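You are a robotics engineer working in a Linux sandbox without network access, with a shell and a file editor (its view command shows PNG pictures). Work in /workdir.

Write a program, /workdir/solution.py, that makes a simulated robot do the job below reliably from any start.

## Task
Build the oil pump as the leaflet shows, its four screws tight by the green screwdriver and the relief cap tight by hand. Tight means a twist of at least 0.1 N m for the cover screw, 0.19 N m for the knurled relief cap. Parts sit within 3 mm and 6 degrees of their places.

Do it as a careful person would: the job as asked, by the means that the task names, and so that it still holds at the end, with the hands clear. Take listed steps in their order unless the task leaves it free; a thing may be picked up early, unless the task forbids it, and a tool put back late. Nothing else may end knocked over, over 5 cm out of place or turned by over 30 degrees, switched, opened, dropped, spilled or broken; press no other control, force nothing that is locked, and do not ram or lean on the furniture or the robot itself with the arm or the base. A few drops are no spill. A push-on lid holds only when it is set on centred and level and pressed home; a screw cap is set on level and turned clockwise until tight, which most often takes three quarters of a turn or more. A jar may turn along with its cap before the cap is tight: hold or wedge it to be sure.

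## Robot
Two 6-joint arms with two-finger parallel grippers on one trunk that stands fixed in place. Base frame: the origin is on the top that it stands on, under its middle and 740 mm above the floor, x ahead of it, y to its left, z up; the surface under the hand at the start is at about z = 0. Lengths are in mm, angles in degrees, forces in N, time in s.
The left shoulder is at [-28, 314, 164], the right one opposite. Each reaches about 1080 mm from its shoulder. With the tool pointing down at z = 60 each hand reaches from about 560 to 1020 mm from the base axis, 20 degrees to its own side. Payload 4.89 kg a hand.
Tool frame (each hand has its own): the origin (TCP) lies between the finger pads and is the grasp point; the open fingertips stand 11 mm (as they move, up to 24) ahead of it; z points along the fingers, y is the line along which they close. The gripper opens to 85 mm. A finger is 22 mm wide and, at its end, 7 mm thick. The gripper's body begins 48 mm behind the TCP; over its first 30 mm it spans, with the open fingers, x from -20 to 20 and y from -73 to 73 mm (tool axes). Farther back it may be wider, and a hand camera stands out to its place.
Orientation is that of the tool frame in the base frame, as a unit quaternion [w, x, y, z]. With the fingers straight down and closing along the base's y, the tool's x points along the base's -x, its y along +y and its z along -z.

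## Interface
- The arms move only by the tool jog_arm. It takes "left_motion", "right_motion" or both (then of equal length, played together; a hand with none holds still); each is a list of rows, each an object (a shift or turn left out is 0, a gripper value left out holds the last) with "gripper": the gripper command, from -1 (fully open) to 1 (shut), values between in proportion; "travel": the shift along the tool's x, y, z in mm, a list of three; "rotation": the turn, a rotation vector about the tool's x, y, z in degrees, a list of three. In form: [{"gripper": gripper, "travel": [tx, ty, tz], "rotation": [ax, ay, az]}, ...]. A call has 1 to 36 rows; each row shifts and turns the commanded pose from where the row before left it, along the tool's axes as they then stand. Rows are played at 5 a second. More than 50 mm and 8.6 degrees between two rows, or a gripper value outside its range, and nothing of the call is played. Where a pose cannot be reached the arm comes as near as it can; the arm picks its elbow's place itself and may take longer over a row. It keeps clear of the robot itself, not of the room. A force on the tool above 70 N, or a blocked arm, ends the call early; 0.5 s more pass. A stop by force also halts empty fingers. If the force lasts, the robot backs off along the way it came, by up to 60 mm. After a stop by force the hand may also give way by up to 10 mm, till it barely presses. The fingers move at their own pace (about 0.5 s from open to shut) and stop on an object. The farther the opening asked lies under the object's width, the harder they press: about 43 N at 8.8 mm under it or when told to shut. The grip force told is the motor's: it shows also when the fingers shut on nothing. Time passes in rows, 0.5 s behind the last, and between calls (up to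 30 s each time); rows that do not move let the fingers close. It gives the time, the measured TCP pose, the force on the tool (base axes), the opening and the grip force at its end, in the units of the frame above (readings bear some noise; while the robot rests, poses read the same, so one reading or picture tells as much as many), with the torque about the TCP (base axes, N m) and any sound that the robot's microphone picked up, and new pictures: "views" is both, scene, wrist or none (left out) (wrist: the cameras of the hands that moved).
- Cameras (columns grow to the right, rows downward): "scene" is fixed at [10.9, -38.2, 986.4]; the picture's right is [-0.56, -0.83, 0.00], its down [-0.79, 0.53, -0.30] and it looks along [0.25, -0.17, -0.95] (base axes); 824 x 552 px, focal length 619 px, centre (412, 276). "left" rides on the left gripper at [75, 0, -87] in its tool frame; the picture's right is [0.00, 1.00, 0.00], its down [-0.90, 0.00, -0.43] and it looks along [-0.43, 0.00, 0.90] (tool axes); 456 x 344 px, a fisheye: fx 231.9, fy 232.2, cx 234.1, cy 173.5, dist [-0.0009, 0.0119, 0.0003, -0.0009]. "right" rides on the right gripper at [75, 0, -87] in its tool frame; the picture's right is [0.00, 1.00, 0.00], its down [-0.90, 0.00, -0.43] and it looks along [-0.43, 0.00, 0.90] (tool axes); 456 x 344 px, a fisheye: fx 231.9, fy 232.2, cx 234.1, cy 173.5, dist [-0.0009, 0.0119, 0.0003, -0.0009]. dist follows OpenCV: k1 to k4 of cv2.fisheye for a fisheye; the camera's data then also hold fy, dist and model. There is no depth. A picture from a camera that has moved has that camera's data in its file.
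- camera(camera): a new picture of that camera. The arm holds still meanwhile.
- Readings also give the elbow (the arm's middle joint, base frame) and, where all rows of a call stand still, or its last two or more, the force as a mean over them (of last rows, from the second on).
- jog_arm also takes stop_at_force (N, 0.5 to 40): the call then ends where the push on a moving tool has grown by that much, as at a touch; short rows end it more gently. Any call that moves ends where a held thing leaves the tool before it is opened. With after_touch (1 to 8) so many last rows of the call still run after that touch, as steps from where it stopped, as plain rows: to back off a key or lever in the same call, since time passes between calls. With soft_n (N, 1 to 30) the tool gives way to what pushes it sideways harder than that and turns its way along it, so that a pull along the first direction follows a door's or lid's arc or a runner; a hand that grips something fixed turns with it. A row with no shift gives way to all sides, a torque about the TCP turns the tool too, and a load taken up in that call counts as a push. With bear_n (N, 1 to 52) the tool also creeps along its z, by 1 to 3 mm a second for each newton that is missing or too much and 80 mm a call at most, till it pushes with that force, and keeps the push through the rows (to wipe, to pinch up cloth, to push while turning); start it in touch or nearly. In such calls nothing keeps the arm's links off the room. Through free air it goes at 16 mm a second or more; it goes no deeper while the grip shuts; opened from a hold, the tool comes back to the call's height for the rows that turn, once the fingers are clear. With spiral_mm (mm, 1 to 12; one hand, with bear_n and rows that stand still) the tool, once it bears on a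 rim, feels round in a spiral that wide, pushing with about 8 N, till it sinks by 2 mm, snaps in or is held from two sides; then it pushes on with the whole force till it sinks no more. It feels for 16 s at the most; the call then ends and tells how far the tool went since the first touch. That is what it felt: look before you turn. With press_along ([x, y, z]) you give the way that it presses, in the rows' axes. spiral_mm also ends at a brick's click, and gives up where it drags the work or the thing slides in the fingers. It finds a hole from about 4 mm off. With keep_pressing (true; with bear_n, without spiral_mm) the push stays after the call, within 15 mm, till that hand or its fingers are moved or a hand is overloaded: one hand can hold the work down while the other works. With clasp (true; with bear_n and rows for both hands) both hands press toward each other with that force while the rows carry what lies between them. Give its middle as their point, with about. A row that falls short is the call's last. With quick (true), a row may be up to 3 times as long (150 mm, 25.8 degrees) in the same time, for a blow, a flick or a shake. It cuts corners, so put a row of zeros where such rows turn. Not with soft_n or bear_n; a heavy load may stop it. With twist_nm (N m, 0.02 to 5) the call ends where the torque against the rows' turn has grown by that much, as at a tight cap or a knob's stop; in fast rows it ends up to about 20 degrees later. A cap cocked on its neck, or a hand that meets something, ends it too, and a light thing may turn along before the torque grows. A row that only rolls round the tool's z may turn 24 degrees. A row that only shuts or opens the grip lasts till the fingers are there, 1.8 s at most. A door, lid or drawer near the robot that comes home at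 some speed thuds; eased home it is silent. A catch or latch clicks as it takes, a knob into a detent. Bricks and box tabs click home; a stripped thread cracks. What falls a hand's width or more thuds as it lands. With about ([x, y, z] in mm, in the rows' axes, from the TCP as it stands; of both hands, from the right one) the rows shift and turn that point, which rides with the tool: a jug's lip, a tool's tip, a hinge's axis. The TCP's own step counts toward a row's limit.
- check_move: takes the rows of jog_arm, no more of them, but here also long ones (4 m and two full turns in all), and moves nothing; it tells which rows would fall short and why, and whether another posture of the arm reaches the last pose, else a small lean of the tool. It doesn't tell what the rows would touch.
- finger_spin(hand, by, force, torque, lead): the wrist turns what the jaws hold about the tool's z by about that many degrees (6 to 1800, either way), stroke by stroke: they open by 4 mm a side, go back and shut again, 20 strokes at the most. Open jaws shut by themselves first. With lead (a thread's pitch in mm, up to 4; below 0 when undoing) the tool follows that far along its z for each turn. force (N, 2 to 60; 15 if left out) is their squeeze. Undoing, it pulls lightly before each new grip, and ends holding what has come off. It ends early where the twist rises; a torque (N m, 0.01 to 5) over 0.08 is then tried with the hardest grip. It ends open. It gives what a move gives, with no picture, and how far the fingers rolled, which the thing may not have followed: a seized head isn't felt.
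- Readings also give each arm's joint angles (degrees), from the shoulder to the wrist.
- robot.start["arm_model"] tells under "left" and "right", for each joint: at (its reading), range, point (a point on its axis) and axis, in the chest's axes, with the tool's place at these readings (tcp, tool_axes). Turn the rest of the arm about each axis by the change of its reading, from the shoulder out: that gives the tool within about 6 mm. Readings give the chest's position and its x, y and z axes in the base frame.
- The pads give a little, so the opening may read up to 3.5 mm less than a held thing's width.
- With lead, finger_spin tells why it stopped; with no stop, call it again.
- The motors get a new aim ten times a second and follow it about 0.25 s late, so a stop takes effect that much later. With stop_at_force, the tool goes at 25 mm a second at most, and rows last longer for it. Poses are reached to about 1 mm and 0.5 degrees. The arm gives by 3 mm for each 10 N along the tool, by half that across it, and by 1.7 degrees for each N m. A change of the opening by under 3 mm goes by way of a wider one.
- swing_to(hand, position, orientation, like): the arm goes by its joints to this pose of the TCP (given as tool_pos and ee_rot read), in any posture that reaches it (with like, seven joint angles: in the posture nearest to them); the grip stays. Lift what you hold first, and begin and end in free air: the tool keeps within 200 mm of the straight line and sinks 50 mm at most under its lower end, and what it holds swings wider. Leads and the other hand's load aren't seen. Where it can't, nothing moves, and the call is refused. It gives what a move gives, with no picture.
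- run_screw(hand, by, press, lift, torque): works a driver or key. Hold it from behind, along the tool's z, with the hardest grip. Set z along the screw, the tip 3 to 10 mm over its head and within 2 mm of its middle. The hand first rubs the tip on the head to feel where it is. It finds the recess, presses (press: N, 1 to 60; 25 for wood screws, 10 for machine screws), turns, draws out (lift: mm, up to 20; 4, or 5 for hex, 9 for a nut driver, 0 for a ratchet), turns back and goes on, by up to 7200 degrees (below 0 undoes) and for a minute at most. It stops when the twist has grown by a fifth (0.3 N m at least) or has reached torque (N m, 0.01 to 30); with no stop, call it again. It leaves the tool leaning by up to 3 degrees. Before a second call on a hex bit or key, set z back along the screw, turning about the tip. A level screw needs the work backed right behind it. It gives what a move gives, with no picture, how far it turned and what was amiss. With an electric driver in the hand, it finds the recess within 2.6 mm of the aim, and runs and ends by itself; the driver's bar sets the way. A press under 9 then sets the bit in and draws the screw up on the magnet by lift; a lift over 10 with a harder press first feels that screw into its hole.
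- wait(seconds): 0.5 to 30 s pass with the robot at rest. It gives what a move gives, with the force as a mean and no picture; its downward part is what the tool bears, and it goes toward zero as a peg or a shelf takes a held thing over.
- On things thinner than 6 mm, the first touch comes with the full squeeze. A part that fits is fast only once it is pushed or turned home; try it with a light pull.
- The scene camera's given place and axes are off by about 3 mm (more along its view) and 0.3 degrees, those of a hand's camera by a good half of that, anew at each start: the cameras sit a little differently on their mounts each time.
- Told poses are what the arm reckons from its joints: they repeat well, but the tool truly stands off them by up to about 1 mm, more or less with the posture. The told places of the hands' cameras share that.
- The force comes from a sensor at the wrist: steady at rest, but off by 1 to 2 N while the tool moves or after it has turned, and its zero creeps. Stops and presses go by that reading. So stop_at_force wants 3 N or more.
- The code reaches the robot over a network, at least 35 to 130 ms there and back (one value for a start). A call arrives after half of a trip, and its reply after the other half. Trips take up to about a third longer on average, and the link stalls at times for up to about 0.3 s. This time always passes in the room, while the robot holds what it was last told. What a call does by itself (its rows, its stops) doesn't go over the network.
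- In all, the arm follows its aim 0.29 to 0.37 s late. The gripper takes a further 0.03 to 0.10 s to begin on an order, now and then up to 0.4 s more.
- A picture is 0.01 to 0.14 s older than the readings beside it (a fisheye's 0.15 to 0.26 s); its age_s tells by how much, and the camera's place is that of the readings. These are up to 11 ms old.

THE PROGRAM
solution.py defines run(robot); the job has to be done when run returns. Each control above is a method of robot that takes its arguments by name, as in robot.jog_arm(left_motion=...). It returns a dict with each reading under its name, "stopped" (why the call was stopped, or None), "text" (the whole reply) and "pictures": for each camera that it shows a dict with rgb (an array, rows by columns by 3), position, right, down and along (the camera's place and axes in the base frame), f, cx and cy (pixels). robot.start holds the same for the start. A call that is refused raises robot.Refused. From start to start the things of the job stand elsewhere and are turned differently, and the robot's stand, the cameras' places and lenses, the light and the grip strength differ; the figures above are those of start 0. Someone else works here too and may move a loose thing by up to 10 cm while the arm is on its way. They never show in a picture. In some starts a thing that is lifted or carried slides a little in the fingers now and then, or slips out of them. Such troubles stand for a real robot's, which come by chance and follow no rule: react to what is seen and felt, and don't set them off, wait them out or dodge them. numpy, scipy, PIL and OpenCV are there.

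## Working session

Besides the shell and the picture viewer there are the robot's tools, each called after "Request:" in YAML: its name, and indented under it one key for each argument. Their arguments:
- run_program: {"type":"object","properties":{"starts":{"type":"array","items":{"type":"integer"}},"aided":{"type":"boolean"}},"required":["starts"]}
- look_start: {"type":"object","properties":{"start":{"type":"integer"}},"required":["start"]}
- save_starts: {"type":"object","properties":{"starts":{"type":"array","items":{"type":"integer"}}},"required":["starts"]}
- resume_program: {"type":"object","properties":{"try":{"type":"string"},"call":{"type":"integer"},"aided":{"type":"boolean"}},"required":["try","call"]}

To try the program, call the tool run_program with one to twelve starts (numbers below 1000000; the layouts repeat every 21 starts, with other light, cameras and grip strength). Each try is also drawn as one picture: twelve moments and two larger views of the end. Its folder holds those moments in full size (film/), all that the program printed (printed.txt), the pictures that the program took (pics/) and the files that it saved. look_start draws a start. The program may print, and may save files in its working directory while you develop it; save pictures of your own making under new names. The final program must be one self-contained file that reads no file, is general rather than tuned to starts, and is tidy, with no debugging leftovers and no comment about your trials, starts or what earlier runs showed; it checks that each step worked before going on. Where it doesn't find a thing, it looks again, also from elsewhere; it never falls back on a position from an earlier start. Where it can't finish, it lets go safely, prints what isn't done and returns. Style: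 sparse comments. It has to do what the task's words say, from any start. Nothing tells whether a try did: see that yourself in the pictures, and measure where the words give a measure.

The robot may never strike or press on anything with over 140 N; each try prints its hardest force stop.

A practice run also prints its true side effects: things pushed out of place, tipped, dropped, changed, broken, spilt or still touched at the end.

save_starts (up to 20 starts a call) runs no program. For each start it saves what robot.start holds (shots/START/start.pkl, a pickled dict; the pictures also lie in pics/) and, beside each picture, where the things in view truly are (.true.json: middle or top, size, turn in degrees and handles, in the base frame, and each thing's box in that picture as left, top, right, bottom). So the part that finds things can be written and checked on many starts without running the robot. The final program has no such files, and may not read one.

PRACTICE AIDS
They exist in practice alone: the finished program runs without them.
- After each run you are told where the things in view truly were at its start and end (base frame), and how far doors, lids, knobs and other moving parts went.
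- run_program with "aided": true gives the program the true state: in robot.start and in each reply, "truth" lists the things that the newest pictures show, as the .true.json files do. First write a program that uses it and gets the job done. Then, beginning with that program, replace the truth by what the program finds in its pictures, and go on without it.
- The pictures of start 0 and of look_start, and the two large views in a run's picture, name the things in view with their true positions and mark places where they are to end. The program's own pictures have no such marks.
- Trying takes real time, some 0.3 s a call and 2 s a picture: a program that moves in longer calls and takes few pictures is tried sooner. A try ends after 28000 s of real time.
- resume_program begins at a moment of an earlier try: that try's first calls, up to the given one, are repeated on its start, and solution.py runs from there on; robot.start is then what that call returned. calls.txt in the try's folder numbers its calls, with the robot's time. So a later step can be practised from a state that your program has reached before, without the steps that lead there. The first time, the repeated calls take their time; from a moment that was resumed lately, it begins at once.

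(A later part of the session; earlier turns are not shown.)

```bash
cd /workdir && cat src/60_handle.py
```

```text
# ---------------------------------------------------------------- keeping track of the parts

MAT_CORNERS = np.array([(-290.0, -385), (290, 420)])


def missing(rig, kind):
    return sum(t.kind == kind for t in rig.things) < COUNTS[kind]


def survey(rig):
    """Looks over the whole mat and finds the loose parts afresh."""
    views = survey_views(rig)
    leaflet = next(t for t in rig.things if t.kind == "leaflet")
    leaflet.T = place_leaflet(rig, views)
    for view in views:
        view.backdrop = None
    stale = loose(rig)
    rig.things = [t for t in rig.things if t not in stale]
    discover(rig, views, *(MAT_CORNERS + rig.station[:2, 3]))


def search(rig, point, reach):
    """Finds afresh whatever lies within reach of point."""
    low, high = MAT_CORNERS + rig.station[:2, 3]
    centre, views = np.r_[point[:2], 20], []
    offsets = [(0, 0, 0)] if reach < 70 else [(x, y, 0) for x, y in ((1, 1), (1, -1), (-1, -1), (-1, 1))]
    # A fallen driver may stand up on end.
    distance = 180 + 0.5 * reach + 100 * (reach > 70 and missing(rig, "driver"))
    for spot in centre + 0.5 * reach * np.array(offsets):
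        spot[:2] = np.clip(spot[:2], low + 40, high - 40)
        views = look_round(rig, spot, distance, 3, views)
    stale = [t for t in loose(rig) if np.abs(t.middle - centre)[:2].max() < reach]
    rig.things = [t for t in rig.things if t not in stale]
    discover(rig, views, np.maximum(centre[:2] - reach - 25, low), np.minimum(centre[:2] + reach + 25, high))


def recover(rig, part, point, reaches=(45, 130)):
    """Looks in widening circles for a part that is not where it should be."""
    rig.things = [t for t in rig.things if t is not part]
    rig.lost[part.kind] = point
    for reach in reaches:
        search(rig, point, reach)
        if not missing(rig, part.kind):
            return
    survey(rig)


def known(rig, kind):
    """The loose parts of a kind; if none is known, they are looked for."""
    def parts():
        return [t for t in loose(rig) if t.kind == kind]

    if not parts() and kind in rig.lost:
        search(rig, rig.lost[kind] + rig.random.uniform(-30, 30, 3), 130)
    if not parts():
        rig.lost.setdefault(kind, rig.station[:3, 3])
        survey(rig)
    if not parts():
        raise Setback(f"no {kind} is to be seen")
    return parts()


def still_there(rig, view, part):
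    """Whether the view shows the part where it was; if so, its place is bettered."""
    others = [t for t in loose(rig) if t is not part]
    seen = match(rig, [view], part.kind, part.middle, 2.5, pose(R=part.T[:3, :3])[None], [lowest(part)], others)
    if seen.quality < 0.3 * part.quality - 0.1:
        return False
    yaw = 0.01 if upright(part) and part.kind not in PLATES else 1
    fit_edges(part, [view], [0.7, 0.7, 0.01, 0.01, 0.01, yaw], others + fixed(rig))
    return True


# ---------------------------------------------------------------- taking and putting

def withdraw(rig, hand, back=35):
    """Takes an empty hand out along its fingers, and a full one straight up."""
    balls, T = rig.hand_balls(hand), rig.aim[hand]
    if height(T, balls) < 100:
        out = T if rig.load[hand] else T @ shift(z=-back)
        rig.line(hand, out, 12)
        rig.glide(hand, raised(out, balls), 15)


def sink(rig, hand, T, step, force=6):
    """A guarded move to T that makes up for how far the tool stands beside its aim."""
    off = (rig.aim[hand] - rig.tool(hand))[:3, 3] * [1, 1, 0]
    touch = rig.line(hand, pose(off) @ T, step, stop_at_force=force)["stopped"]
    if not touch and not rig.reached(hand, T, 5):
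        rig.shun(hand, joints(hand, T)[0])
        raise Setback("the arm holds back")
    return touch


def holding(rig, hand):
    return rig.gap(hand) > 3.0


def carried(rig, hand):
    """The hand's load, at the place where it is now."""
    part, held = rig.load[hand]
    part.T = rig.tool(hand) @ held
    return part


def grasp(rig, hand, part, grip, width):
    """Shuts the fingers on the part, which they bring into their middle plane."""
    rig.set_opening(hand, 0)
    if not width - 4.5 < rig.gap(hand) < width + 3:
        raise Setback(f"the fingers did not shut on the {part.kind}")
    off = inv(rig.tool(hand)) @ part.T @ grip
    rig.load[hand] = part, shift(off[0, 3], 0, off[2, 3]) @ turn(Y, rotvec(off)[1]) @ inv(grip)


def take(rig, move):
    hand, part = move.hand, move.part
    pick = part.T @ move.hold @ move.grip
    rig.flops.append((hand, pick))
    rig.set_opening(hand, min(rig.opening[hand], move.opening))
    rig.go(hand, raised(pick @ shift(z=-35), gripper_balls(move.opening)), [pick @ shift(z=-35), pick], [part])
    rig.set_opening(hand, move.opening)
    if not still_there(rig, snap(rig, hand), part) and rig.now["time"] > part.found + 30:
        rig.flops.pop()
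        recover(rig, part, part.middle)
        raise Setback(f"the {part.kind} is not where it was")
    part.T = part.T @ move.hold
    pick = part.T @ move.grip
    try:
        feeling = thin(part, move.width)
        if sink(rig, hand, pick @ shift(z=-35), 10, 8) or sink(rig, hand, pick @ shift(z=-4 * feeling), 4, 8):
            raise Setback(f"the fingers met something beside the {part.kind}")
        if feeling and sink(rig, hand, shift(z=-2) @ pick, 0.5, 3.5):
            rig.line(hand, shift(z=0.7) @ rig.tool(hand))
        grasp(rig, hand, part, move.grip, move.width)
    except Setback:
        rig.set_opening(hand, move.opening)
        withdraw(rig, hand)
        recover(rig, part, part.middle)
        raise
    withdraw(rig, hand)
    rig.flops.pop()


def release(rig, hand, width):
    rig.line(hand, rig.tool(hand), 2)
    carried(rig, hand)
    rig.load[hand] = None
    rig.set_opening(hand, width + 7)
    withdraw(rig, hand)


def fingers(rig, hand):
    tip, y = fingertip(rig.gap(hand)), rig.gap(hand) / 2
    return Thing("fingers", rig.tool(hand), [slab(11, 4, tip - 40, tip, 0, side * (y + 4), 0) for side in (-1, 1)]
                 + [slab(20, 70, -90, tip - 40 - 22), *(slab(14, 14, -60, tip - 38, 0, s * (y + 17)) for s in (-1, 1))])


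def unmasked(view):
    view = copy.copy(view)
    view.free = np.ones(view.shape, bool)
    return view


def hover(rig, hand, goal):
    """Carries the load to above goal; gives a picture from there."""
    T = goal @ inv(rig.load[hand][1])
    rig.go(hand, raised(T, rig.hand_balls(hand), 100), [T], [t for t in rig.things if t.built or t.kind == "base"])
    view = snap(rig, hand)
    if not holding(rig, hand):
        raise Setback("the load has slipped out")
    part = carried(rig, hand)
    if part.kind != "driver":
        fit_edges(part, [unmasked(view)], [0.7, 0.2, 0.3, 0.1, 0.2, 0.1], [fingers(rig, hand)], rig.tool(hand))
        rig.load[hand] = part, inv(rig.tool(hand)) @ part.T
    return view


def set_down(rig, hand, goal):
    hover(rig, hand, goal)
    part, held = rig.load[hand]
    T = goal @ inv(held)
    if not sink(rig, hand, shift(z=12) @ T, 5):
        sink(rig, hand, shift(z=-4) @ T, 1.0, 4)
    if not holding(rig, hand):
        raise Setback("the load has slipped out")
    release(rig, hand, rig.gap(hand))
    recover(rig, part, part.middle, (max(45, 0.6 * part.radius), 130))


def free_spots(rig, part):
    """Places on the mat with room round them, apart from each other, the nearest and roomiest first."""
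    spots = carry(rig.station, lattice((-190, -300), (150, 260), 20, 12).reshape(-1, 3))
    room = np.min([t.distance(spots) for t in rig.things if t is not part], 0) - part.high[:2].max()
    feet = np.min([norm((spots - SHOULDER * m)[:, :2]) for m in MIRROR.values()], 0) - 110
    cost = norm(spots - part.middle) / 300 + 25 / np.clip(room, 1, 80) + 100 * ((room < 25) | (feet < 60))
    cost += 60 / np.clip(np.minimum(rig.room_distance(spots + 188 * Z, reach=200), feet), 10, 200)
    chosen = []
    for i in np.argsort(cost):
        if cost[i] < 50 and all(norm(spots[i] - spots[j]) > 50 for j in chosen):
            chosen.append(i)
    return [(cost[i], pose(spots[i] * [1, 1, 0])) for i in chosen]


def resting(part, spot, attitude):
    """The part's pose with its middle over spot, lying on the mat in that attitude."""
    model = Thing(part.kind, pose(R=attitude[:3, :3]))
    return spot @ shift(*-model.middle[:2], -lowest(model)) @ model.T


def restings(kind):
    """The attitudes in which a part may be put down, as (cost, attitude)."""
    usual, *lying = attitudes(kind)
    groups = [usual] + (lying[2:] if kind in GEARS else lying[:1])
    return [(max(5 * i - 4, 0), T) for i, group in enumerate(groups) for T in group[::3 if kind == "driver" else 2]]


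def free_places(rig, part, ways, count, distance=0):
    """Poses with room round them, as (cost, pose), on count spots of the mat that are that far away if possible."""
    low, high = MAT_CORNERS + rig.station[:2, 3]
    spine, found = np.linspace(0, part.length, 9)[:, None] * Z, []
    for cost, spot in sorted(free_spots(rig, part), key=lambda spot: norm((spot[1][:3, 3] - part.middle)[:2]) < distance):
        places = np.array([resting(part, spot, T) for _, T in ways])
        points = np.array([carry(T, spine) for T in places])
        room = [t.distance(points) for t in rig.things if t is not part]
        room += [norm((points - SHOULDER * m)[..., :2]) - 80 for m in MIRROR.values()]
        room.append(np.minimum(points[..., :2] - low, high - points[..., :2]).min(-1))
        good = np.flatnonzero(np.min(room, (0, 2)) > part.high[:2].max() + 8)
        if len(good):
            found.append([(cost + ways[i][0], places[i]) for i in good])
        if len(found) == count:
            break
    return sum(found, [])


def plan_standing(rig, part, goals):
    """A move that stands the part on a free spot from which it can be taken to goals."""
    spots, was = [], part.T
    for cost, T in free_spots(rig, part)[:14]:
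        part.T = T
        onward = len(spots) < 5 and plan_move(rig, part, goals, 5.1)
        if onward:
            spots.append((cost + onward.cost, T))
    part.T = was
    return plan_move(rig, part, spots) if spots else None


def regrasp_costs(rig, part, places):
    """What the surest grasp would cost with the part at each of the places."""
    if part.kind == "driver":
        return np.where(access(rig, "right", places @ HANDLE_GRIP, 33, 50, part, CRUISE + 6) > 3, 0, 20)
    costs = np.full(len(places), 10.0)
    for cost, width, group in itertools.takewhile(lambda group: group[0] < 7, grips(part.kind)):
        for hand, grip in itertools.product(HANDS, group):
            picks = (shift(z=1.5 * (width < 12)) @ places[:, None] @ spins(part.kind, 90) @ grip).reshape(-1, 4, 4)
            rows = from_above(picks, True)
            rows = rows[costs[rows * len(places) // len(picks)] > cost]
            if len(rows):
                costs[rows[access(rig, hand, picks[rows], width, width + 9, part) > 1.2] * len(places) // len(picks)] = cost
    return costs


def makeshifts(part):
    """Attitudes in which a part may be let go if it cannot be put down at rest, as (cost, attitude)."""
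    slants = [turn(Y, 76), turn(Y, 64)] if part.kind == "driver" else [part.T]
    return [(20 + 5 * i, turn(Z, a) @ T) for i, T in enumerate(slants) for a in range(0, 360, 30)]


def plan_laying(rig, part, distance=60):
    """A move that gets the part out into the open, that far away at least, standing or lying."""
    for ways, drop in ((restings(part.kind), 0), (restings(part.kind), 6), (makeshifts(part), 2)):
        goals = free_places(rig, part, ways, 8 if part.kind == "driver" else 3, distance)
        if goals:
            tolls, places = map(np.array, zip(*goals))
            tolls = tolls + drop + regrasp_costs(rig, part, places)
            move = plan_move(rig, part, list(zip(tolls, shift(z=drop) @ places)), step=5)
            if move:
                return move
    return None


def plan_clearing(rig, part):
    """A move that takes a neighbour out of the way."""
    near = [t for t in loose(rig) if t is not part and t.kind != "driver" and gap_to(part, [t]) < 70]
    for other in sorted(near, key=lambda t: gap_to(part, [t]))[:3]:
        move = plan_laying(rig, other, 170)
        if move:
            return move
    return None


def drag_out(rig, part):
    """Draws a part that no hand can grasp toward open ground, under the shut fingertips; tells if that was possible."""
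    def room(points):
        feet = [norm((points - SHOULDER * m)[..., :2]) / 2 - 80 for m in MIRROR.values()]
        return np.min([t.distance(points) for t in rig.things if t is not part] + feet, 0).min(-1)

    skin, balls = carry(part.T, part.skin(4)), gripper_balls(0)
    ways = np.array([carry(turn(Z, a), 40 * X) for a in range(0, 360, 20)])
    gains = room(skin + ways[:, None]) + 3 * room(skin + 0.25 * ways[:, None]) + rig.random.uniform(0, 8, len(ways))
    size = (part.high - part.low) * (part.high - part.low == (part.high - part.low).max())
    plumbs = part.middle + np.outer((0, 0.3, -0.3), part.T[:3, :3] @ size)[:, None] + np.arange(110, -30, -0.5)[:, None] * Z
    tops = [plumb[np.argmax(part.distance(plumb) < 0)] for plumb in plumbs]
    tips = np.array([turn(Z, yaw) @ turn(Y, lean) @ DOWN @ shift(x=11 * np.sign(lean), z=-fingertip(0))
                     for lean in (0, 20, -20, 40, -40) for yaw in range(0, 360, 30)])
    for way, top, hand in itertools.product(ways[np.argsort(-gains)[:5]], tops, HANDS):
        tools = pose(top) @ tips
        spare = spare_room(rig, hand, [(pose(p) @ tools, balls) for p in (0 * Z, way / 2, way, 60 * Z)], [part])
        T = tools[np.argmax(np.where(spare > 1, np.minimum(spare, 6) - 20 * tools[:, 2, 2], -99))]
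        if spare.max() > 1 and rig.way_for(hand, [T], [part]):
            rig.go(hand, raised(shift(z=25) @ T, rig.hand_balls(hand)), [T], [part])
            rig.set_opening(hand, 0)
            if sink(rig, hand, shift(z=10) @ T, 4) or sink(rig, hand, shift(z=-3) @ T, 1.5, 4):
                rig.line(hand, pose(way - 1.5 * Z) @ rig.tool(hand), 4, stop_at_force=20)
            rig.line(hand, shift(z=15) @ rig.tool(hand), 5)
            withdraw(rig, hand)
            recover(rig, part, part.middle + way / 2, (62, 130))
            return True
    return False


def put_aside(rig, hand):
    """Sets the load down on the mat: standing, lying, or else as the grip allows."""
    part, held = carried(rig, hand), rig.load[hand][1]
    width = rig.gap(hand)
    places = sorted(free_places(rig, part, restings(part.kind) + makeshifts(part), 12), key=lambda place: place[0])
    for _, T in places:
        targets = T @ spins(part.kind)
        targets = targets[from_above(targets @ inv(held), True)]
        spare = access(rig, hand, shift(z=width < 12) @ targets @ inv(held), width, width + 7, part) if len(targets) else [0]
        if max(spare) > 0.3:
            return set_down(rig, hand, targets[np.argmax(spare)])
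    raise Setback(f"no room to put the {part.kind} down")


def tidy_up(rig):
    """After a setback: sets down any part in the hands, and looks for whatever has fallen."""
    fallen = []
    for hand in HANDS:
        if rig.load[hand] and not holding(rig, hand):
            fallen.append(carried(rig, hand))
            rig.load[hand] = None
            rig.things = [t for t in rig.things if t not in fallen]
        withdraw(rig, hand)
        if rig.load[hand] and not wielded(rig, hand):
            put_aside(rig, hand)
    for part in fallen:
        recover(rig, part, part.middle, (130,))
```

```bash
cd /workdir && cat src/65_fit.py src/70_driver.py src/75_run.py
```

```text
# ---------------------------------------------------------------- fitting parts

# Where a part belongs; the height of its foot when it may first touch; at which heights it may be let go.
Seat = collections.namedtuple("Seat", "kind x y z entry releases")
PUMP = ([Seat("dowel", 0, y, 16.5, 28, [16.5]) for y in (45, -45)]
        + [Seat("housing", 0, 0, 28, 57.5, [28]), Seat("drive", 0, 16, 17.5, 35, [17.5]),
           Seat("idler", 0, -16, 17.5, 35, [17.5]), Seat("cover", 0, 0, 46, 84.5, [46]),
           Seat("bush", 0, 16, 47, 84.5, [47]), Seat("bush", 0, -16, 47, 68.5, [47])]
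        + [Seat("screw", x, y, 27.3, 58, [28, 33]) for x, y in SCREW_SEATS])
VALVE = [Seat("piston", 0, -92, 22, 52, [43, 47.5]), Seat("spring", 0, -92, 44, 52, [44, 47.5]),
         Seat("cap", 0, -92, 44.5, 55, [44.5])]


def sight_station(rig, view):
    """The station's pose as this view shows it."""
    built = [t for t in rig.things if t.built]
    mark = Thing("base", rig.station)
    fit_edges(mark, [view], [1, 1, 0.01, 0.01, 0.01, 0.01], built)
    return mark.T


def about(point, degrees):
    return pose(point) @ turn(Z, degrees) @ pose(-point)


def bear(rig, hand, force, twist=0.0, rows=5, **options):
    """Presses down, turning the load to and fro about its axis by twist."""
    T = rig.aim[hand]
    swings = np.sin(np.linspace(0, 2 * np.pi, 21)[1:]) * twist
    poses = [about(carried(rig, hand).middle, a) @ T for a in swings] if twist else [T] * rows
    return rig.play(hand, poses, bear_n=force, press_along=(-T[2, :3]).tolist(), **options)


def push_home(rig, hand, seat, goal):
    """Lowers the load into its seat, feeling for the way in wherever it catches."""
    T, level = goal @ inv(rig.load[hand][1]), goal[2, 3] - rig.station[2, 3]
    above, beyond = seat.entry - level, 2.0 * (level < seat.z + 1.5)

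    def short():
        return rig.tool(hand)[2, 3] - T[2, 3]

    caught = sink(rig, hand, shift(z=above + 9) @ T, 5) or sink(rig, hand, shift(z=above + 3) @ T, 1.5)
    remedies, meshings = [], [12, -24] * (seat.kind == "idler")
    for _ in range(16):
        if not caught:
            sink(rig, hand, shift(z=-beyond) @ T, 1.2)
        before = short()
        # A part that has slid in the fingers bottoms a little early.
        if before < np.clip(above - 3, 1.5, 6) or not holding(rig, hand):
            astray = norm((carried(rig, hand).T - goal)[:2, 3]) > (6 if seat.kind == "screw" else 3.2)
            return holding(rig, hand) and not astray
        if meshings and before > above - 4:
            rig.glide(hand, shift(z=above + 4) @ T, 3)
            T = about(goal[:3, 3], meshings.pop(0)) @ T
            rig.glide(hand, shift(z=above + 4) @ T, 3)
            caught = False
            continue
        twists = [{"twist": 18}] * (seat.kind == "idler") + [{"twist": 1.5}] * (seat.kind in PLATES)
        remedies = remedies or [{}, *twists, {"spiral_mm": 3}, {"spiral_mm": 6}, None]
        remedy = remedies.pop(0)
        if remedy is None:
            break
        bear(rig, hand, 11, **remedy)
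        caught = short() > before - 3
        if not caught:
            remedies = []
            if "spiral_mm" in remedy:
                T = pose([*rig.tool(hand)[:2, 3], T[2, 3]], rig.tool(hand)[:3, :3])
    return False


def reach_over(rig, part, opening, level, hands=HANDS, leans=(0,)):
    """Brings an empty hand over the part; gives it and its pose with the lowest edge of the fingers at level."""
    yaws = (90, 270) if part.kind in PLATES else range(0, 360, 15)
    balls = gripper_balls(opening)
    for lean, hand in itertools.product(leans, hands):
        tips = turn(Y, lean) @ DOWN @ shift(x=11 * np.sign(lean) * (abs(lean) > 5), z=-fingertip(opening))
        tools = np.array([pose([*part.T[:2, 3], level]) @ turn(Z, yaw) @ tips for yaw in yaws])
        spare = spare_room(rig, hand, [(tools, balls), (shift(z=40) @ tools, balls)], [part])
        cost = norm((joints(hand, tools) - rig.q(hand)) * SWEEP) - 5 * np.minimum(spare, 8)
        T = tools[np.where(spare > 0.5, cost, np.inf).argmin()]
        if spare.max() > 0.5 and rig.way_for(hand, [T], [part]):
            rig.go(hand, raised(T, balls, max(level, part.T[2, 3] + part.length) + 16), [T], [part])
            rig.set_opening(hand, opening)
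            return hand, T
    raise Setback(f"the hand cannot get over the {part.kind}")


def stands_proud(rig, part, hands=HANDS):
    """Feels by how much the top of a built part stands above where it should, after pressing it home."""
    opening = max(2 * part.solids[-1, 3] - 9, 0)
    hand, T = reach_over(rig, part, opening, part.T[2, 3] + part.length, hands, (0, 8, -8, 16, -16, 26, -26))
    sink(rig, hand, shift(z=-5) @ T, 1.5, 4)
    if rig.tool(hand)[2, 3] > T[2, 3] + 1.2:
        bear(rig, hand, 18, rows=8)
    proud = rig.tool(hand)[2, 3] - T[2, 3]
    withdraw(rig, hand, 15)
    return proud


def next_move(rig, seat):
    """A move toward filling the seat, and whether it ends there."""
    room = Thing("room", rig.station, [slab(29, 54, 29, 100), rod(16, 44, 100, y=-92)])
    intruders = [t for t in loose(rig) if gap_to(t, [room]) < 3]
    clearing = cheapest(plan_laying(rig, part) for part in intruders)
    if clearing:
        return clearing, False
    goals = [(1.5 * i, rig.station @ shift(seat.x, seat.y, z)) for i, z in enumerate(seat.releases)]
    parts = known(rig, seat.kind)
    move = cheapest(plan_move(rig, part, goals, 10) for part in parts)
    # Pressed home in a grip from the side, a part may swivel between the pads.
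    doubt = 4 * (angle(move.grip[:3, 2], -Z) > 40) + 6 * move.part.askew if move else 0
    if move and move.cost + doubt < 6:
        return move, True
    detour = cheapest(plan_standing(rig, part, goals) for part in parts)
    if move and not (detour and detour.cost < move.cost + doubt + 1):
        return move, True
    detour = detour or cheapest(plan_laying(rig, p) for p in parts) or cheapest(plan_clearing(rig, p) for p in parts)
    if not detour:
        if not any(drag_out(rig, part) for part in parts):
            survey(rig)
        raise Setback(f"the {seat.kind} cannot be reached")
    return detour, False


def install(rig, seat):
    """Finds a part for the seat and builds it in, or brings it a step nearer to that."""
    move, direct = next_move(rig, seat)
    hand, part = move.hand, move.part
    take(rig, move)
    if not direct:
        set_down(rig, hand, move.goal)
        return False
    home = rig.station @ shift(seat.x, seat.y, seat.z)
    try:
        view = hover(rig, hand, move.goal)
        if part.kind in PLATES and rig.gap(hand) > move.width + 1.3:
            raise Setback(f"the {part.kind} sits askew in the fingers")
        if not push_home(rig, hand, seat, sight_station(rig, view) @ inv(rig.station) @ move.goal):
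            raise Setback(f"the {seat.kind} does not go in")
    except Setback:
        # A part that slips out right over its seat may drop into it.
        if holding(rig, hand) or norm((carried(rig, hand).T - home)[:2, 3]) > 8:
            raise
    slipped = not holding(rig, hand)
    release(rig, hand, move.width)
    if slipped and seat.kind == "piston":
        recover(rig, part, home[:3, 3], (130,))
        if not missing(rig, "piston"):
            raise Setback("the piston has slipped out")
        rig.things.append(part)
    part.T, part.built = home, True
    # The piston is out of the fingers' reach; the spring's height vouches for it.
    proud = 0 if seat.kind == "piston" else stands_proud(rig, part, (hand, OTHER[hand]))
    if abs(proud) > 2.8:
        part.T, part.built, part.found = shift(z=proud) @ part.T, False, np.inf
        if proud < 0 or slipped:
            recover(rig, part, part.middle, (130,))
        raise Setback(f"the {seat.kind} is not in its seat")
    return True


def tighten_cap(rig):
    cap = next(t for t in rig.things if t.kind == "cap" and t.built)
    hand, T = reach_over(rig, cap, 42, cap.T[2, 3] + 21, leans=(0, 1, -1, 2, -2, 3, -3))
    if sink(rig, hand, T, 3):
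        raise Setback("the fingers do not get round the cap")
    for _ in range(5):
        reply = rig.work(hand, rig.robot.finger_spin(hand=hand, by=720, force=25, torque=0.35, lead=1.5))
        if reply["stopped"]:
            break
    withdraw(rig, hand)
    cap.T = rig.station @ shift(VALVE[-1].x, VALVE[-1].y, VALVE[-1].z - 4.2)
    return "twist" in (reply["stopped"] or "") and stands_proud(rig, cap) < 1.5


# ---------------------------------------------------------------- the screwdriver

def side_grip(from_tip, width, depth):
    return pose((depth - fingertip(width), 0, from_tip), np.column_stack([Z, -Y, X]))


# The right hand lifts the driver by its handle; the left holds it by the collar while the right changes its grip.
HANDLE_GRIP = side_grip(170, 33, 10)
COLLAR_GRIP = turn(Z, 90) @ side_grip(114, 25, 8) @ turn(Z, 180)
REAR_GRIP = shift(z=148 + fingertip(33)) @ DOWN @ turn(Z, 180)
GAUGE_POSE = COLLAR_GRIP @ shift(x=35, z=-55)
BACK_OFF = shift(z=-85)
MEETINGS = np.array([pose(p) @ turn(Z, 186) for p in (
    (280, -300, 190), (280, -260, 190), (250, -260, 230), (280, -260, 230), (250, -260, 190))])
HEAD_LOOSE, HEAD_TIGHT = 67.5, 61.7


def wielded(rig, hand):
    """Whether the hand holds the driver in one of its working grips."""
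    part, held = rig.load[hand]
    working = (HANDLE_GRIP, REAR_GRIP) if hand == "right" else (COLLAR_GRIP,)
    return part.kind == "driver" and any(norm((G @ held)[:3, 3]) < 45 and norm(rotvec(G @ held)) < 20 for G in working)


def held_from_behind(rig):
    return rig.load["right"] and abs(rig.load["right"][1][2, 2]) > 0.7


def plan_fetching(rig, driver):
    rolls = np.array([turn(Z, a) for a in (0, 8, -8, 16, -16)])
    picks = driver.T @ rolls @ HANDLE_GRIP
    for opening in (50, 43):
        spare = access(rig, "right", picks, 33, opening, driver, rise=CRUISE + 6)
        if spare.max() > 0.8 and rig.way_for("right", [picks[spare.argmax()]], [driver], opening):
            cost = np.where(spare > 0.8, 3 / (1 + np.abs(spare)) + mistrust(rig, "right", picks) + 0.2 * np.arange(5), 99)
            return Move(0, driver, "right", 33, opening, HANDLE_GRIP, rolls[cost.argmin()], None)
    return None


def fetch_driver(rig):
    """Takes the driver by its handle; where the right hand cannot, the driver or a neighbour is moved first."""
    plans = (plan_clearing, plan_laying) if rig.driver_home is None else (plan_laying, plan_clearing)
    for _ in range(4):
        driver = max(known(rig, "driver"), key=lambda t: t.quality)
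        move = plan_fetching(rig, driver) or plans[0](rig, driver) or plans[1](rig, driver)
        if not move:
            if drag_out(rig, driver):
                continue
            break
        try:
            take(rig, move)
        finally:
            if rig.load[move.hand] and move.part is driver and rig.driver_home is None:
                rig.driver_home = driver.T
        if move.goal is None:
            return
        set_down(rig, move.hand, move.goal)
    survey(rig)
    raise Setback("the driver cannot be reached")


def go_to_meeting(rig):
    """Holds the driver upright where both hands can get at it."""
    holder = "right" if rig.load["right"] else "left"
    driver, held = rig.load[holder]
    poses = {"right": [HANDLE_GRIP, HANDLE_GRIP @ BACK_OFF, REAR_GRIP, REAR_GRIP @ BACK_OFF],
             "left": [COLLAR_GRIP, COLLAR_GRIP @ BACK_OFF, GAUGE_POSE]}
    checks = {h: [(MEETINGS @ G, rig.hand_balls(h, 60, (driver, inv(G)))) for G in poses[h]] for h in HANDS}
    spare = np.minimum(*(spare_room(rig, h, checks[h]) for h in HANDS))
    rig.meeting = np.argmax(np.minimum(spare, 15) - [9 * rig.missed_meetings[i] for i in range(len(spare))])
    rig.go(holder, MEETINGS[rig.meeting] @ inv(held))


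def sight_driver(rig, hand):
    """Corrects the driver's pose in the other hand by a picture from this one."""
    holder = OTHER[hand]
    view, driver = unmasked(snap(rig, hand)), carried(rig, holder)
    if not holding(rig, holder):
        raise Setback("the driver has slipped out")
    others = [fingers(rig, side) for side in HANDS]
    pivot = rig.tool(holder) @ shift(z=fingertip(rig.gap(holder)) - 12)
    steps = list(itertools.product(range(-8, 9, 2), range(-12, 13, 2), np.arange(-9, 9.1, 1)))
    moves = np.array([pivot @ shift(x, 0, z) @ turn(Y, a) @ inv(pivot) for x, z, a in steps])
    driver.T = moves[np.argmax(support(driver, view, moves, others) - 0.003 * norm(np.array(steps)))] @ driver.T
    fit_edges(driver, [view], [2, 0.01, 2, 0.01, 2, 0.01], others, pivot)
    rig.load[holder] = driver, inv(rig.tool(holder)) @ driver.T


def face_driver(rig, hand, grip, opening):
    """Brings an empty hand to where it can go in for that grip, while the other one holds still."""
    T = carried(rig, OTHER[hand]).T @ grip @ BACK_OFF
    rig.set_opening(hand, opening)
    if norm((T - rig.tool(hand))[:3, 3]) < 70 and norm(rotvec(inv(T) @ rig.tool(hand))) < 15:
        rig.glide(hand, T)
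    elif not rig.travel(hand, joints(hand, T)[0], 400):
        rig.missed_meetings[rig.meeting] += 1
        raise Setback("no free way to the driver")
    if grip is not REAR_GRIP:
        sight_driver(rig, hand)


def hand_over(rig, hand, grip, width):
    """The hand takes the driver from the other one."""
    giver = OTHER[hand]
    face_driver(rig, hand, grip, width + 27)
    driver = rig.load[giver][0]
    try:
        rig.glide(hand, driver.T @ grip @ shift(z=-65), 10)
        if sink(rig, hand, driver.T @ grip, 4):
            raise Setback("the fingers met the driver")
        grasp(rig, hand, driver, grip, width)
    except Setback:
        giver = hand
        raise
    finally:
        rig.load[giver] = None
        rig.set_opening(giver, 60)
        rig.line(giver, rig.aim[giver] @ BACK_OFF, 15)
    rig.glide(hand, MEETINGS[rig.meeting] @ inv(rig.load[hand][1]), 10)


def roll_to(rig, hand, roll):
    way = roll - rig.q(hand)[5]
    rig.run_to(hand, [rig.aim[hand] @ turn(Z, a) for a in np.linspace(0, way, int(abs(way) / 8) + 2)[1:]])


def gauge_tip(rig):
    """Measures how the driver sits in the right hand, turning it before the left camera; tells if it sits true."""
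    face_driver(rig, "left", COLLAR_GRIP, 85)
    driver, held = rig.load["right"]
    rig.glide("left", driver.T @ GAUGE_POSE)
    facing, shots = rig.q("right")[5], []
    for roll in (-135, -45, 45, 135):
        roll_to(rig, "right", roll)
        shots.append((unmasked(snap(rig, "left")), rig.tool("right")))
    roll_to(rig, "right", facing)
    shaft = Thing("driver", pose(), SHAPES["driver"][:3])
    for width in (5, 4, 3, 2, 2, 2):
        fits = []
        for view, tool in shots:
            shaft.T = tool @ held
            fit_edges(shaft, [view], [3, 3, 3, 2, 2, 0.01], frame=shaft.T, widths=(width, width, 2, 1.5, 1.2, 1))
            off = inv(held) @ inv(tool) @ shaft.T
            fits.append([*off[:3, 3], *rotvec(off)])
        held = held @ nudge(np.mean(fits, 0) * [1.5, 1.5, 1, 1.5, 1.5, 0])
    rig.load["right"] = driver, held
    tip = (REAR_GRIP @ held)[:3, 3]
    return norm(tip[:2]) < 3.5 and abs(tip[2]) < 6


def wield_driver(rig):
    """Gets the driver into the right hand, held true from behind, and learns where its tip is."""
    if not any(rig.load.values()):
        fetch_driver(rig)
    go_to_meeting(rig)
    true = held_from_behind(rig) and gauge_tip(rig)
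    for _ in range(2):
        if not true:
            if rig.load["right"]:
                hand_over(rig, "left", COLLAR_GRIP, 25)
            hand_over(rig, "right", REAR_GRIP, 33)
            true = gauge_tip(rig)
    rig.park("left")


def return_driver(rig):
    if held_from_behind(rig) or rig.load["left"]:
        go_to_meeting(rig)
        if rig.load["right"]:
            hand_over(rig, "left", COLLAR_GRIP, 25)
        hand_over(rig, "right", HANDLE_GRIP, 33)
        sight_driver(rig, "left")
        rig.park("left")
    if not rig.load["right"]:
        fetch_driver(rig)
    set_down(rig, "right", rig.driver_home)
    driver, home = known(rig, "driver")[0], Thing("driver", rig.driver_home)
    return norm(driver.middle - home.middle) < 30 and angle(driver.axis, home.axis) < 18


def screwing_pose(rig, tip):
    """The most upright tool pose that puts the driver's tip there and leaves the arm room to turn and sway."""
    def leaning(lean):
        return np.array([turn(Z, a) @ turn(Y, lean) @ turn(Z, -a) for a in range(0, 360, 30 if lean else 360)])

    rolls = np.array([turn(Z, a) @ DOWN @ pose(-rig.load["right"][1][:3, 3]) for a in range(0, 360, 20)])
    options = []
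    for lean in (0, 1.5, 2.5, 3.5, 4.5):
        for L in leaning(lean):
            q = joints("right", pose(tip) @ L @ leaning(1.5)[::2, None] @ rolls)
            spare = np.sort(rig.clearance("right", q, gripper_balls(33), other=None).reshape(-1, len(rolls)))[:, 2].min()
            options.append((min(spare, 3) - lean + 0.01 * spare, L))
        if max(worth for worth, _ in options) >= 3 - lean:
            break
    tools = pose(tip) @ max(options, key=lambda option: option[0])[1] @ rolls
    return tools[np.nan_to_num(np.abs(joints("right", tools)[:, 5] + 10), nan=999).argmin()]


def tighten_screw(rig, x, y, attempt):
    def tip():
        return carry(inv(station), carried(rig, "right").T[:3, 3]) - [x, y, 0]

    wield_driver(rig)
    head = np.array([x, y, HEAD_LOOSE])
    T = screwing_pose(rig, carry(rig.station, head))
    station = sight_station(rig, hover(rig, "right", T @ rig.load["right"][1]))
    aside = carry(turn(Z, 120 * attempt), 1.0 * X) * (attempt > 1)
    T = pose(carry(station, head) - carry(rig.station, head) + aside) @ T
    if not sink(rig, "right", shift(z=12) @ T, 4):
        sink(rig, "right", shift(z=-10) @ T, 1.2, 4)
    stopped = "the bit has missed the head"
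    if HEAD_TIGHT - 2.5 < tip()[2] < HEAD_LOOSE + 6:
        rig.line("right", shift(z=tip()[2] - HEAD_LOOSE + 6) @ T, 3)
        for _ in range(6):
            stopped = rig.work("right", rig.robot.run_screw(hand="right", by=3600, press=10, lift=4, torque=0.25))["stopped"]
            if stopped or norm(tip()[:2]) > 7:
                break
    # A driver that has slid up in the fingers makes the head seem lower than it is.
    home = -12 < tip()[2] - HEAD_TIGHT < 2.2 and norm(tip()[:2]) < 8
    withdraw(rig, "right")
    if not (home and "twist" in (stopped or "")):
        raise Setback("the screw is not known to be tight: " + (stopped or "the driver has shifted"))
    return True


# ---------------------------------------------------------------- the job

def find_station(rig):
    pictures = rig.robot.start["pictures"]
    views = [View(rig, pictures[name], name if name in HANDS else None) for name in pictures]
    rig.station, plain = guess_station(views)
    for hand in HANDS * 2:
        if plain < 1500:
            rig.glide(hand, shift(z=60) @ rig.aim[hand] @ turn(Z, -40))
            views.append(snap(rig, hand))
            rig.station, plain = guess_station(views)
    rig.things[2:] = [Thing(kind, rig.station) for kind in ("base", "gear rack", "pin rack", "neighbour")]
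    rig.things += [Thing("leaflet", rig.station @ shift(*at) @ LEAN) for at in ((185, -25), (227.5, 525))]
    rough = rig.station
    calibrate(rig, [view for hand in HANDS for view in look_round(rig, carry(rough, [0, 0, 28]), 200, 4, hands=[hand])])
    for thing in rig.things[2:]:
        thing.T = rig.station @ inv(rough) @ thing.T
    survey(rig)
    return True


def steps():
    """The job as (name, action) pairs; an action takes the rig and the attempt's number, and tells if it is done."""
    def fitting(seats):
        return [(f"fit the {s.kind} at ({s.x}, {s.y})", lambda rig, _, s=s: install(rig, s)) for s in seats]

    screws = [(f"tighten the screw at {xy}", lambda rig, n, xy=xy: tighten_screw(rig, *xy, n)) for xy in SCREW_SEATS]
    return ([("find the pump base and the parts", lambda rig, _: find_station(rig))] + fitting(PUMP) + screws
            + [("put the screwdriver back", lambda rig, _: return_driver(rig))] + fitting(VALVE)
            + [("tighten the cap", lambda rig, _: tighten_cap(rig))])


def persist(rig, action, tries=10):
    """Repeats an action until it is done, tidying up after each setback."""
    upset = False
    for attempt in range(tries):
        try:
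            if upset:
                tidy_up(rig)
                upset = False
            if action(rig, attempt):
                return True
        except (Setback, rig.robot.Refused, ArithmeticError, LookupError, ValueError, cv2.error) as trouble:
            print("setback:", trouble)
            upset = True
    return False


def stand_down(rig, attempt):
    """Empties the hands and takes them clear of the work."""
    tidy_up(rig)
    for hand in HANDS:
        if rig.load[hand] and attempt < 2:
            return_driver(rig)
        elif rig.load[hand]:
            put_aside(rig, hand)
    return all([rig.park(hand) for hand in HANDS])


def run(robot):
    rig, todo = Rig(robot), steps()
    while todo and persist(rig, todo[0][1]):
        todo.pop(0)
    persist(rig, stand_down, 4)
    print("not done: " + "; ".join(name for name, _ in todo) if todo else "the pump is built")
```

```bash
cd /workdir && cat /tmp/tr.sh; cat exps/drop.py; cat dev/log.py | head -90; /tmp/tr.sh 10 630 700 230 | head -50
```

```text
#!/bin/bash
# tr.sh start from to
awk -v a=$2 -v b=$3 '{t=substr($1,2)+0; if(t>=a&&t<=b) print}' /workdir/runs/${RUN:-033}_start$1/trace.txt | grep -v "  station\|  there True\|  gap " | sed 's/  */ /g; s/the force on the tool changed by as much as was asked/touch/; s/\.[0-9]\b//g' | cut -c1-${4:-170}


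# dev only: lets each part fall once at a random moment of its carrying, to exercise the recoveries
FUSE=[None];DROPS=collections.Counter();RNG=[None];SEED=1
def _armed(r,rig,h,p,g,w):
    n=3 if p.kind=='driver' else sum(t.kind==p.kind and t.built for t in rig.things)+1
    if p.kind=='screw': n=min(n,3)
    if DROPS[p.kind]<n and FUSE[0] is None or p.kind!='driver':
        FUSE[0]=(int(RNG[0].integers(3,260)) if p.kind=='driver' else int(RNG[0].integers(2,36))) if DROPS[p.kind]<n else None
traced('grasp',_armed)
def fusing(robot):
    orig=robot.jog_arm
    def jog(**k):
        h='left' if 'left_motion' in k else 'right';rows=k[h+'_motion'];rig=RIG[0]
        if rig.load[h] and not rig.load[OTHER[h]] and FUSE[0] is not None and 'bear_n' not in k and rows[0]['gripper']>.99 and rig.gap(h)>3:
            if len(rows)>FUSE[0]:
                n,FUSE[0]=FUSE[0],None;kind=rig.load[h][0].kind;DROPS[kind]+=1
                if n:
                    r=orig(**{**k,h+'_motion':rows[:n]})
                    if r['stopped']: return r
                orig(**{h+'_motion':[dict(gripper=1-min(rig.gap(h)+(30 if kind=='driver' else 14),85)/42.5)]*5})
                r=dict(orig(**{h+'_motion':[dict(gripper=1)]*3}));r['stopped']='test drop';rig.read(r)
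                note(rig,'DROP',kind,load_at(rig,h),'gap',rig.gap(h))
                return r
            FUSE[0]-=len(rows)
        return orig(**k)
    robot.jog_arm=jog
def mock_screw(rig):
    wield_driver(rig)
    T=screwing_pose(rig,carry(rig.station,[20,43,HEAD_LOOSE]));hover(rig,'right',T@rig.load['right'][1])
    return True
traced('drag_out',lambda r,rig,p:note(rig,'DRAGGED',p.kind,r),lambda rig,p:note(rig,'DRAG',p.kind,rel(rig,p.middle),'tilt %d'%angle(p.axis,Z)))
def _run(robot):
    rig=Rig(robot);fusing(robot);RNG[0]=np.random.default_rng([SEED,int(abs(robot.start['pictures']['scene']['rgb'].astype(int).sum()))])
    todo=[s for s in steps() if not s[0].startswith('tighten')];i=[n for n,_ in todo].index('put the screwdriver back')
    todo.insert(i,('mock screw',lambda rig,_:mock_screw(rig)));skip=False
    for name,act in todo:
        if skip and name.split()[0]=='fit' and name.split()[2] not in('piston','spring','cap'): continue
        try: ok=persist(rig,act,7)
        except KeyboardInterrupt: ok=False
        if not ok:
            _print('FAILED',name);note(rig,'FAILED',name);skip=skip or 'housing' in name or 'cover' in name
            try: persist(rig,lambda rig,_:tidy_up(rig) or True,2)
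            except KeyboardInterrupt: pass
        if rig.now['time']>4300: _print('time out');break
    FUSE[0]=None;persist(rig,stand_down,2);_print('drops',dict(DROPS))
def print(*a,**k):
    if RIG and not k:
        note(RIG[0],'!!',*a)
        if 'test drop' not in str(a): _print('[%d]'%RIG[0].now['time'],str(a[-1])[:60])
    else: _print(*a,**k)


import re,pickle,time,sys,traceback,zlib
np.set_printoptions(precision=1,suppress=True,linewidth=220)
NAMES={'dowel pin':'dowel','gear housing':'housing','long-shafted drive gear':'drive','black idler gear':'idler','pump cover':'cover','bronze bush':'bush','relief piston':'piston','relief spring':'spring','cover screw':'screw','knurled relief cap':'cap','green cross screwdriver':'driver'}
LOG=[];T00=time.time();RIG=[]
def state(rig):
    return dict(now={k:v for k,v in rig.now.items() if k not in('pictures','truth')},station=rig.station,mount=dict(rig.mount),opening=dict(rig.opening),aim=dict(rig.aim),
      things=[(t.kind,t.T.copy(),t.built,getattr(t,'quality',0)) for t in rig.things],home=rig.driver_home,call=NC[0],
      load={h:l and (rig.things.index(l[0]) if l[0] in rig.things else -1,l[1].copy()) for h,l in rig.load.items()})
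def snap(rig,hand):
    rig.read(rig.robot.wait(seconds=0.5)); o=rig.robot.camera(camera=hand); p=o['pictures'][hand]; rig.truth=o.get('truth')
    tag=sys._getframe(1).f_code.co_name
    if tag=='look': tag='/'.join(f.name for f in traceback.extract_stack()[-6:-3] if not f.name.startswith(('<','w')))
    with open('log.pkl','ab') as f: pickle.dump(dict(pic=p,hand=hand,truth=rig.truth,tag=tag,**state(rig)),f)
    LOG.append(tag)
    return View(rig,p,hand)
def true_of(rig,kind,near):
    c=[t for t in (getattr(rig,'truth',None) or []) if NAMES.get(t['name'])==kind]
    if not c: return 'unseen'
    t=min(c,key=lambda t:norm(t['centre']-near)); return 'true-belief %s tilt %s'%(t['centre']-near,t['tilt'])
def note(rig,*a):
    with open('trace.txt','a') as f: print('[%d p%d c%d]'%(rig.now['time'],len(LOG),NC[0]),*a,file=f)
_print=print
def print(*a,**k):
    if RIG and not k:
        STREAK[0]+=1
        if STREAK[0]>6: raise KeyboardInterrupt
    if RIG and not k: note(RIG[0],'!!',*a); a=('[%d]'%RIG[0].now['time'],)+tuple(str(x)[:110] for x in a)
    _print(*a,**k)
NC=[0];STREAK=[0]
_persist=persist
def persist(*a,**k):
    STREAK[0]=0;return _persist(*a,**k)
def traced(name,after=None,before=None):
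    f=globals()[name]
    def w(*a,**k):
        if before: before(*a,**k)
        r=f(*a,**k)
        if after: after(r,*a,**k)
        return r
    globals()[name]=w
def count_calls(robot):
    for n in('jog_arm','camera','wait','run_screw','finger_spin','swing_to','check_move'):
        def mk(f):
            def g(*a,**k): NC[0]+=1; return f(*a,**k)
            return g
        setattr(robot,n,mk(getattr(robot,n)))
_init=Rig.__init__
def _i(self,robot):
    if hasattr(robot,'jog_arm'): count_calls(robot)
    _init(self,robot); RIG[:]=[self]
Rig.__init__=_i
def extra(rig):
    out=[l for l in rig.now['text'].split('\n') if not l.startswith(('left','right','chest','time','stops so','head pan'))]
    return '; '.join(re.sub(r'stopped in row (\d+) \(\w+ hand\)',r'row \1',l).split('; the commanded')[0].replace('the force on the tool changed by as much as was asked','touch') for l in out)
def rel(rig,p): return carry(inv(rig.station),p)
def load_at(rig,h): return rel(rig,(rig.tool(h)@rig.load[h][1])[:3,3]) if rig.load[h] else 'tool %s'%rel(rig,rig.tool(h)[:3,3])
def held6(rig,h,g):
    o=g@rig.load[h][1]; return o[:3,3],rotvec(o)
def held_off(rig,h):
    if not rig.load[h]: return ''
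    return min((held6(rig,h,g) for g in(HANDLE_GRIP,COLLAR_GRIP,REAR_GRIP)),key=lambda o:norm(o[0]))
traced('take',before=lambda rig,m:note(rig,'TAKE',m.part.kind,rel(rig,m.part.middle),'tilt %d'%angle(m.part.axis,Z),m.hand,'cost %.1f w%d/%d pitch %d'%(m.cost,m.width,m.opening,angle(m.grip[:3,2],-Z)),'to',m.goal is not None and rel(rig,m.goal[:3,3]),m.goal is not None and int(angle(m.goal[:3,2],Z))))
traced('still_there',lambda r,rig,v,p:note(rig,'  there',r,true_of(rig,p.kind,p.middle)))
traced('grasp',lambda r,rig,h,p,g,w:note(rig,'  gap',rig.gap(h),'off',(rig.load[h][1]@g)[:3,3]))
traced('hover',lambda r,rig,h,g:note(rig,'  hover',rig.load[h][0].kind,'gap',rig.gap(h),true_of(rig,rig.load[h][0].kind,rig.load[h][0].middle)))
traced('sight_station',lambda r,rig,v:note(rig,'  station',(inv(rig.station)@r)[:3,3]))
traced('sink',lambda r,rig,h,T,*a,**k:(r or rig.load[h] and a[0]<1.3) and note(rig,'  sink',load_at(rig,h),extra(rig)))
traced('bear',lambda r,rig,h,*a,**k:note(rig,'  bear',a,k,load_at(rig,h),extra(rig)))
traced('stands_proud',lambda r,rig,p,*a:note(rig,'  proud',p.kind,'%.1f'%r))
traced('install',lambda r,rig,s:r and note(rig,'DONE',s.kind))
traced('search',lambda r,rig,p,reach:note(rig,'searched',rel(rig,p),reach,[(t.kind,rel(rig,t.middle).round().tolist(),int(angle(t.axis,Z)),round(float(t.quality),2)) for t in loose(rig) if t.found==rig.now['time']]))
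traced('survey',lambda r,rig:note(rig,'survey',rig.station[:3,3],'extra',dict(collections.Counter(t.kind for t in rig.things if t.kind in COUNTS)-collections.Counter(COUNTS)),'missing',dict(collections.Counter(COUNTS)-collections.Counter(t.kind for t in rig.things)),'real %d'%(time.time()-T00)))
traced('sight_driver',lambda r,rig,h:note(rig,'  sighted by',h,held_off(rig,OTHER[h]),true_of(rig,'driver',rig.load[OTHER[h]][0].middle)))
traced('hand_over',lambda r,rig,h,*a:note(rig,'HANDED to',h,held_off(rig,h),rig.gap(h)))
traced('gauge_tip',lambda r,rig:note(rig,'GAUGED',r,held_off(rig,'right')))
traced('screwing_pose',lambda r,rig,tip:note(rig,'SCREW',rel(rig,tip),'lean %.1f'%angle(r[:3,2],-Z),joints('right',r)[0]))
traced('tighten_screw',lambda r,rig,*a:note(rig,'TIGHT',a))
traced('return_driver',lambda r,rig:note(rig,'RETURNED',r))
traced('tighten_cap',lambda r,rig:note(rig,'CAP',r))
_work=Rig.work
def _w(self,h,reply):
    _work(self,h,reply); note(self,'  work',load_at(self,h),'lean %.1f q6 %d gap %.1f'%(angle(self.tool(h)[:3,2],-Z),self.q(h)[5],self.gap(h)),extra(self)); return reply
Rig.work=_w
_follow=Rig.follow
def _f(self,h,path):
    ok=_follow(self,h,path)
    if not ok: note(self,'BALKED',h,extra(self),self.q(h),np.round(path[-1]),self.q(OTHER[h]))
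    return ok
[642 p62 c284] !! setback: a straight move ended early: out of reach
[644 p62 c286] !! setback: a straight move ended early: out of reach
[646 p62 c288] !! setback: a straight move ended early: out of reach
[648 p62 c290] !! setback: a straight move ended early: out of reach
[650 p62 c292] !! setback: a straight move ended early: out of reach
[650 p62 c292] FAILED fit the dowel at (0, -45)
[652 p62 c294] !! setback: a straight move ended early: out of reach
[654 p62 c296] !! setback: a straight move ended early: out of reach
[654 p62 c296] TAKE housing [ 69 -87 9] tilt 0 right cost 4 w58/67 pitch 0 to [-0. 0. 28.] 0
[688 p64 c312] hover housing gap 57 true-belief [-0 0 0] tilt 0
[699 p64 c315] sink [-0 -0 28] row 29: touch
```

```bash
cd /workdir && /tmp/tr.sh 10 560 645 230 | head -30; for s in 41 47 50 0; do echo == $s; grep -n -B4 "out of reach" runs/033_start$s/trace.txt | grep -v "  station\|  there True\|  gap " | head -14 | sed 's/  */ /g' | cut -c1-200; done; sed -n 275,295p runs/033_start10/calls.txt | cut -c1-260
```

```text
[598 p61 c273] searched [-212 121 77] 130 [('idler', [-259, 102, 19], 120, 0.51), ('dowel', [-255, 149, 5], 89, 0.55)]
[598 p61 c273] TAKE idler [-258 101 18] tilt 120 left cost 16 w12/21 pitch 88 to [-209 56 19] 89
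[642 p62 c284] !! setback: a straight move ended early: out of reach
[644 p62 c286] !! setback: a straight move ended early: out of reach
== 41
261-[1951 p147 c905] hover idler gap 12.0 true-belief [-0.4 -0.1 -1. ] tilt 1
263-[1955 p147 c906] sink [ 0.3 -16.1 46.7] row 12: touch
264:[1956 p147 c907] !! setback: a straight move ended early: out of reach
265:[1958 p147 c909] !! setback: a straight move ended early: out of reach
== 47
137-[2541 p296 c1163] bear (11,) {'twist': 18} [ 3.2 -14.8 25.7] 
138-[2558 p296 c1164] bear (11,) {'spiral_mm': 3} [ -4.3 -13.3 24.8] the right tool went since the first touch: [-6.1, 1.5, -1.4]
139-[2575 p296 c1165] bear (11,) {'spiral_mm': 6} [-11.1 -11.1 24. ] the right tool went since the first touch: [-6.4, 2.5, -0.8]
140-[2575 p296 c1165] !! setback: the idler does not go in
141:[2578 p296 c1167] !! setback: a straight move ended early: out of reach
--
183-[2927 p315 c1293] bear (11,) {'twist': 1.5} [ 4.8 -6.4 56.3] 
184-[2944 p315 c1294] bear (11,) {'spiral_mm': 3} [ 4.8 -4.8 55.3] the right tool went since the first touch: [-0.5, 1.8, -0.7]
185-[2961 p315 c1295] bear (11,) {'spiral_mm': 6} [ 1.2 -4.3 56.4] the right tool went since the first touch: [-3.6, 0.1, 1.0]
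186-[2961 p315 c1295] !! setback: the cover does not go in
187:[2963 p315 c1297] !! setback: a straight move ended early: out of reach
== 50
86-[1893 p244 c892] hover idler gap 12.1 true-belief [-0.1 0.1 -0.2] tilt 0
88-[1897 p244 c894] sink [ 0.3 -17.6 45.7] row 4: touch
89:[1899 p244 c895] !! setback: a straight move ended early: out of reach
== 0
285-[3309 p312 c1508] bear (11,) {} [-20.1 49.4 42.4] 
286-[3326 p312 c1509] bear (11,) {'spiral_mm': 3} [-22.5 46.9 40. ] the left tool went since the first touch: [-3.4, -2.3, -2.6]
287-[3342 p312 c1510] bear (11,) {'spiral_mm': 6} [-22.5 45.1 39.3] the left tool went since the first touch: [0.0, -1.1, -0.7]
288-[3342 p312 c1510] !! setback: the screw does not go in
289:[3345 p312 c1512] !! setback: a straight move ended early: out of reach
--
353-[3917 p354 c1793] searched [ -88.4 -256.5 72.4] 130 [('spring', [-132.0, -134.0, 14.0], 0, 0.64), ('dowel', [-14.0, -130.0, 4.0], 89, 0.83), ('piston', [-43.0, -249.0, 18.0], 96, 0.46)]
354-[3917 p354 c1793] TAKE piston [ -43.3 -248.6 17.7] tilt 96 left cost 19.4 w14/30 pitch 77 to [ 100.3 -283.8 7.4] 89
357:[3971 p355 c1805] !! setback: out of reach
275 625.2 s jog_arm
276 631.0 s jog_arm
277 632.4 s jog_arm
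278 633.6 s wait
279 633.7 s camera
280 636.6 s jog_arm
281 639.2 s jog_arm
282 640.5 s jog_arm
283 641.6 s jog_arm
284 642.9 s jog_arm
285 643.9 s jog_arm
286 644.9 s jog_arm
287 645.9 s jog_arm
288 646.9 s jog_arm
289 647.8 s jog_arm
290 648.8 s jog_arm
291 649.8 s jog_arm
292 650.8 s jog_arm
293 651.8 s jog_arm
294 652.8 s jog_arm
295 653.8 s jog_arm
```

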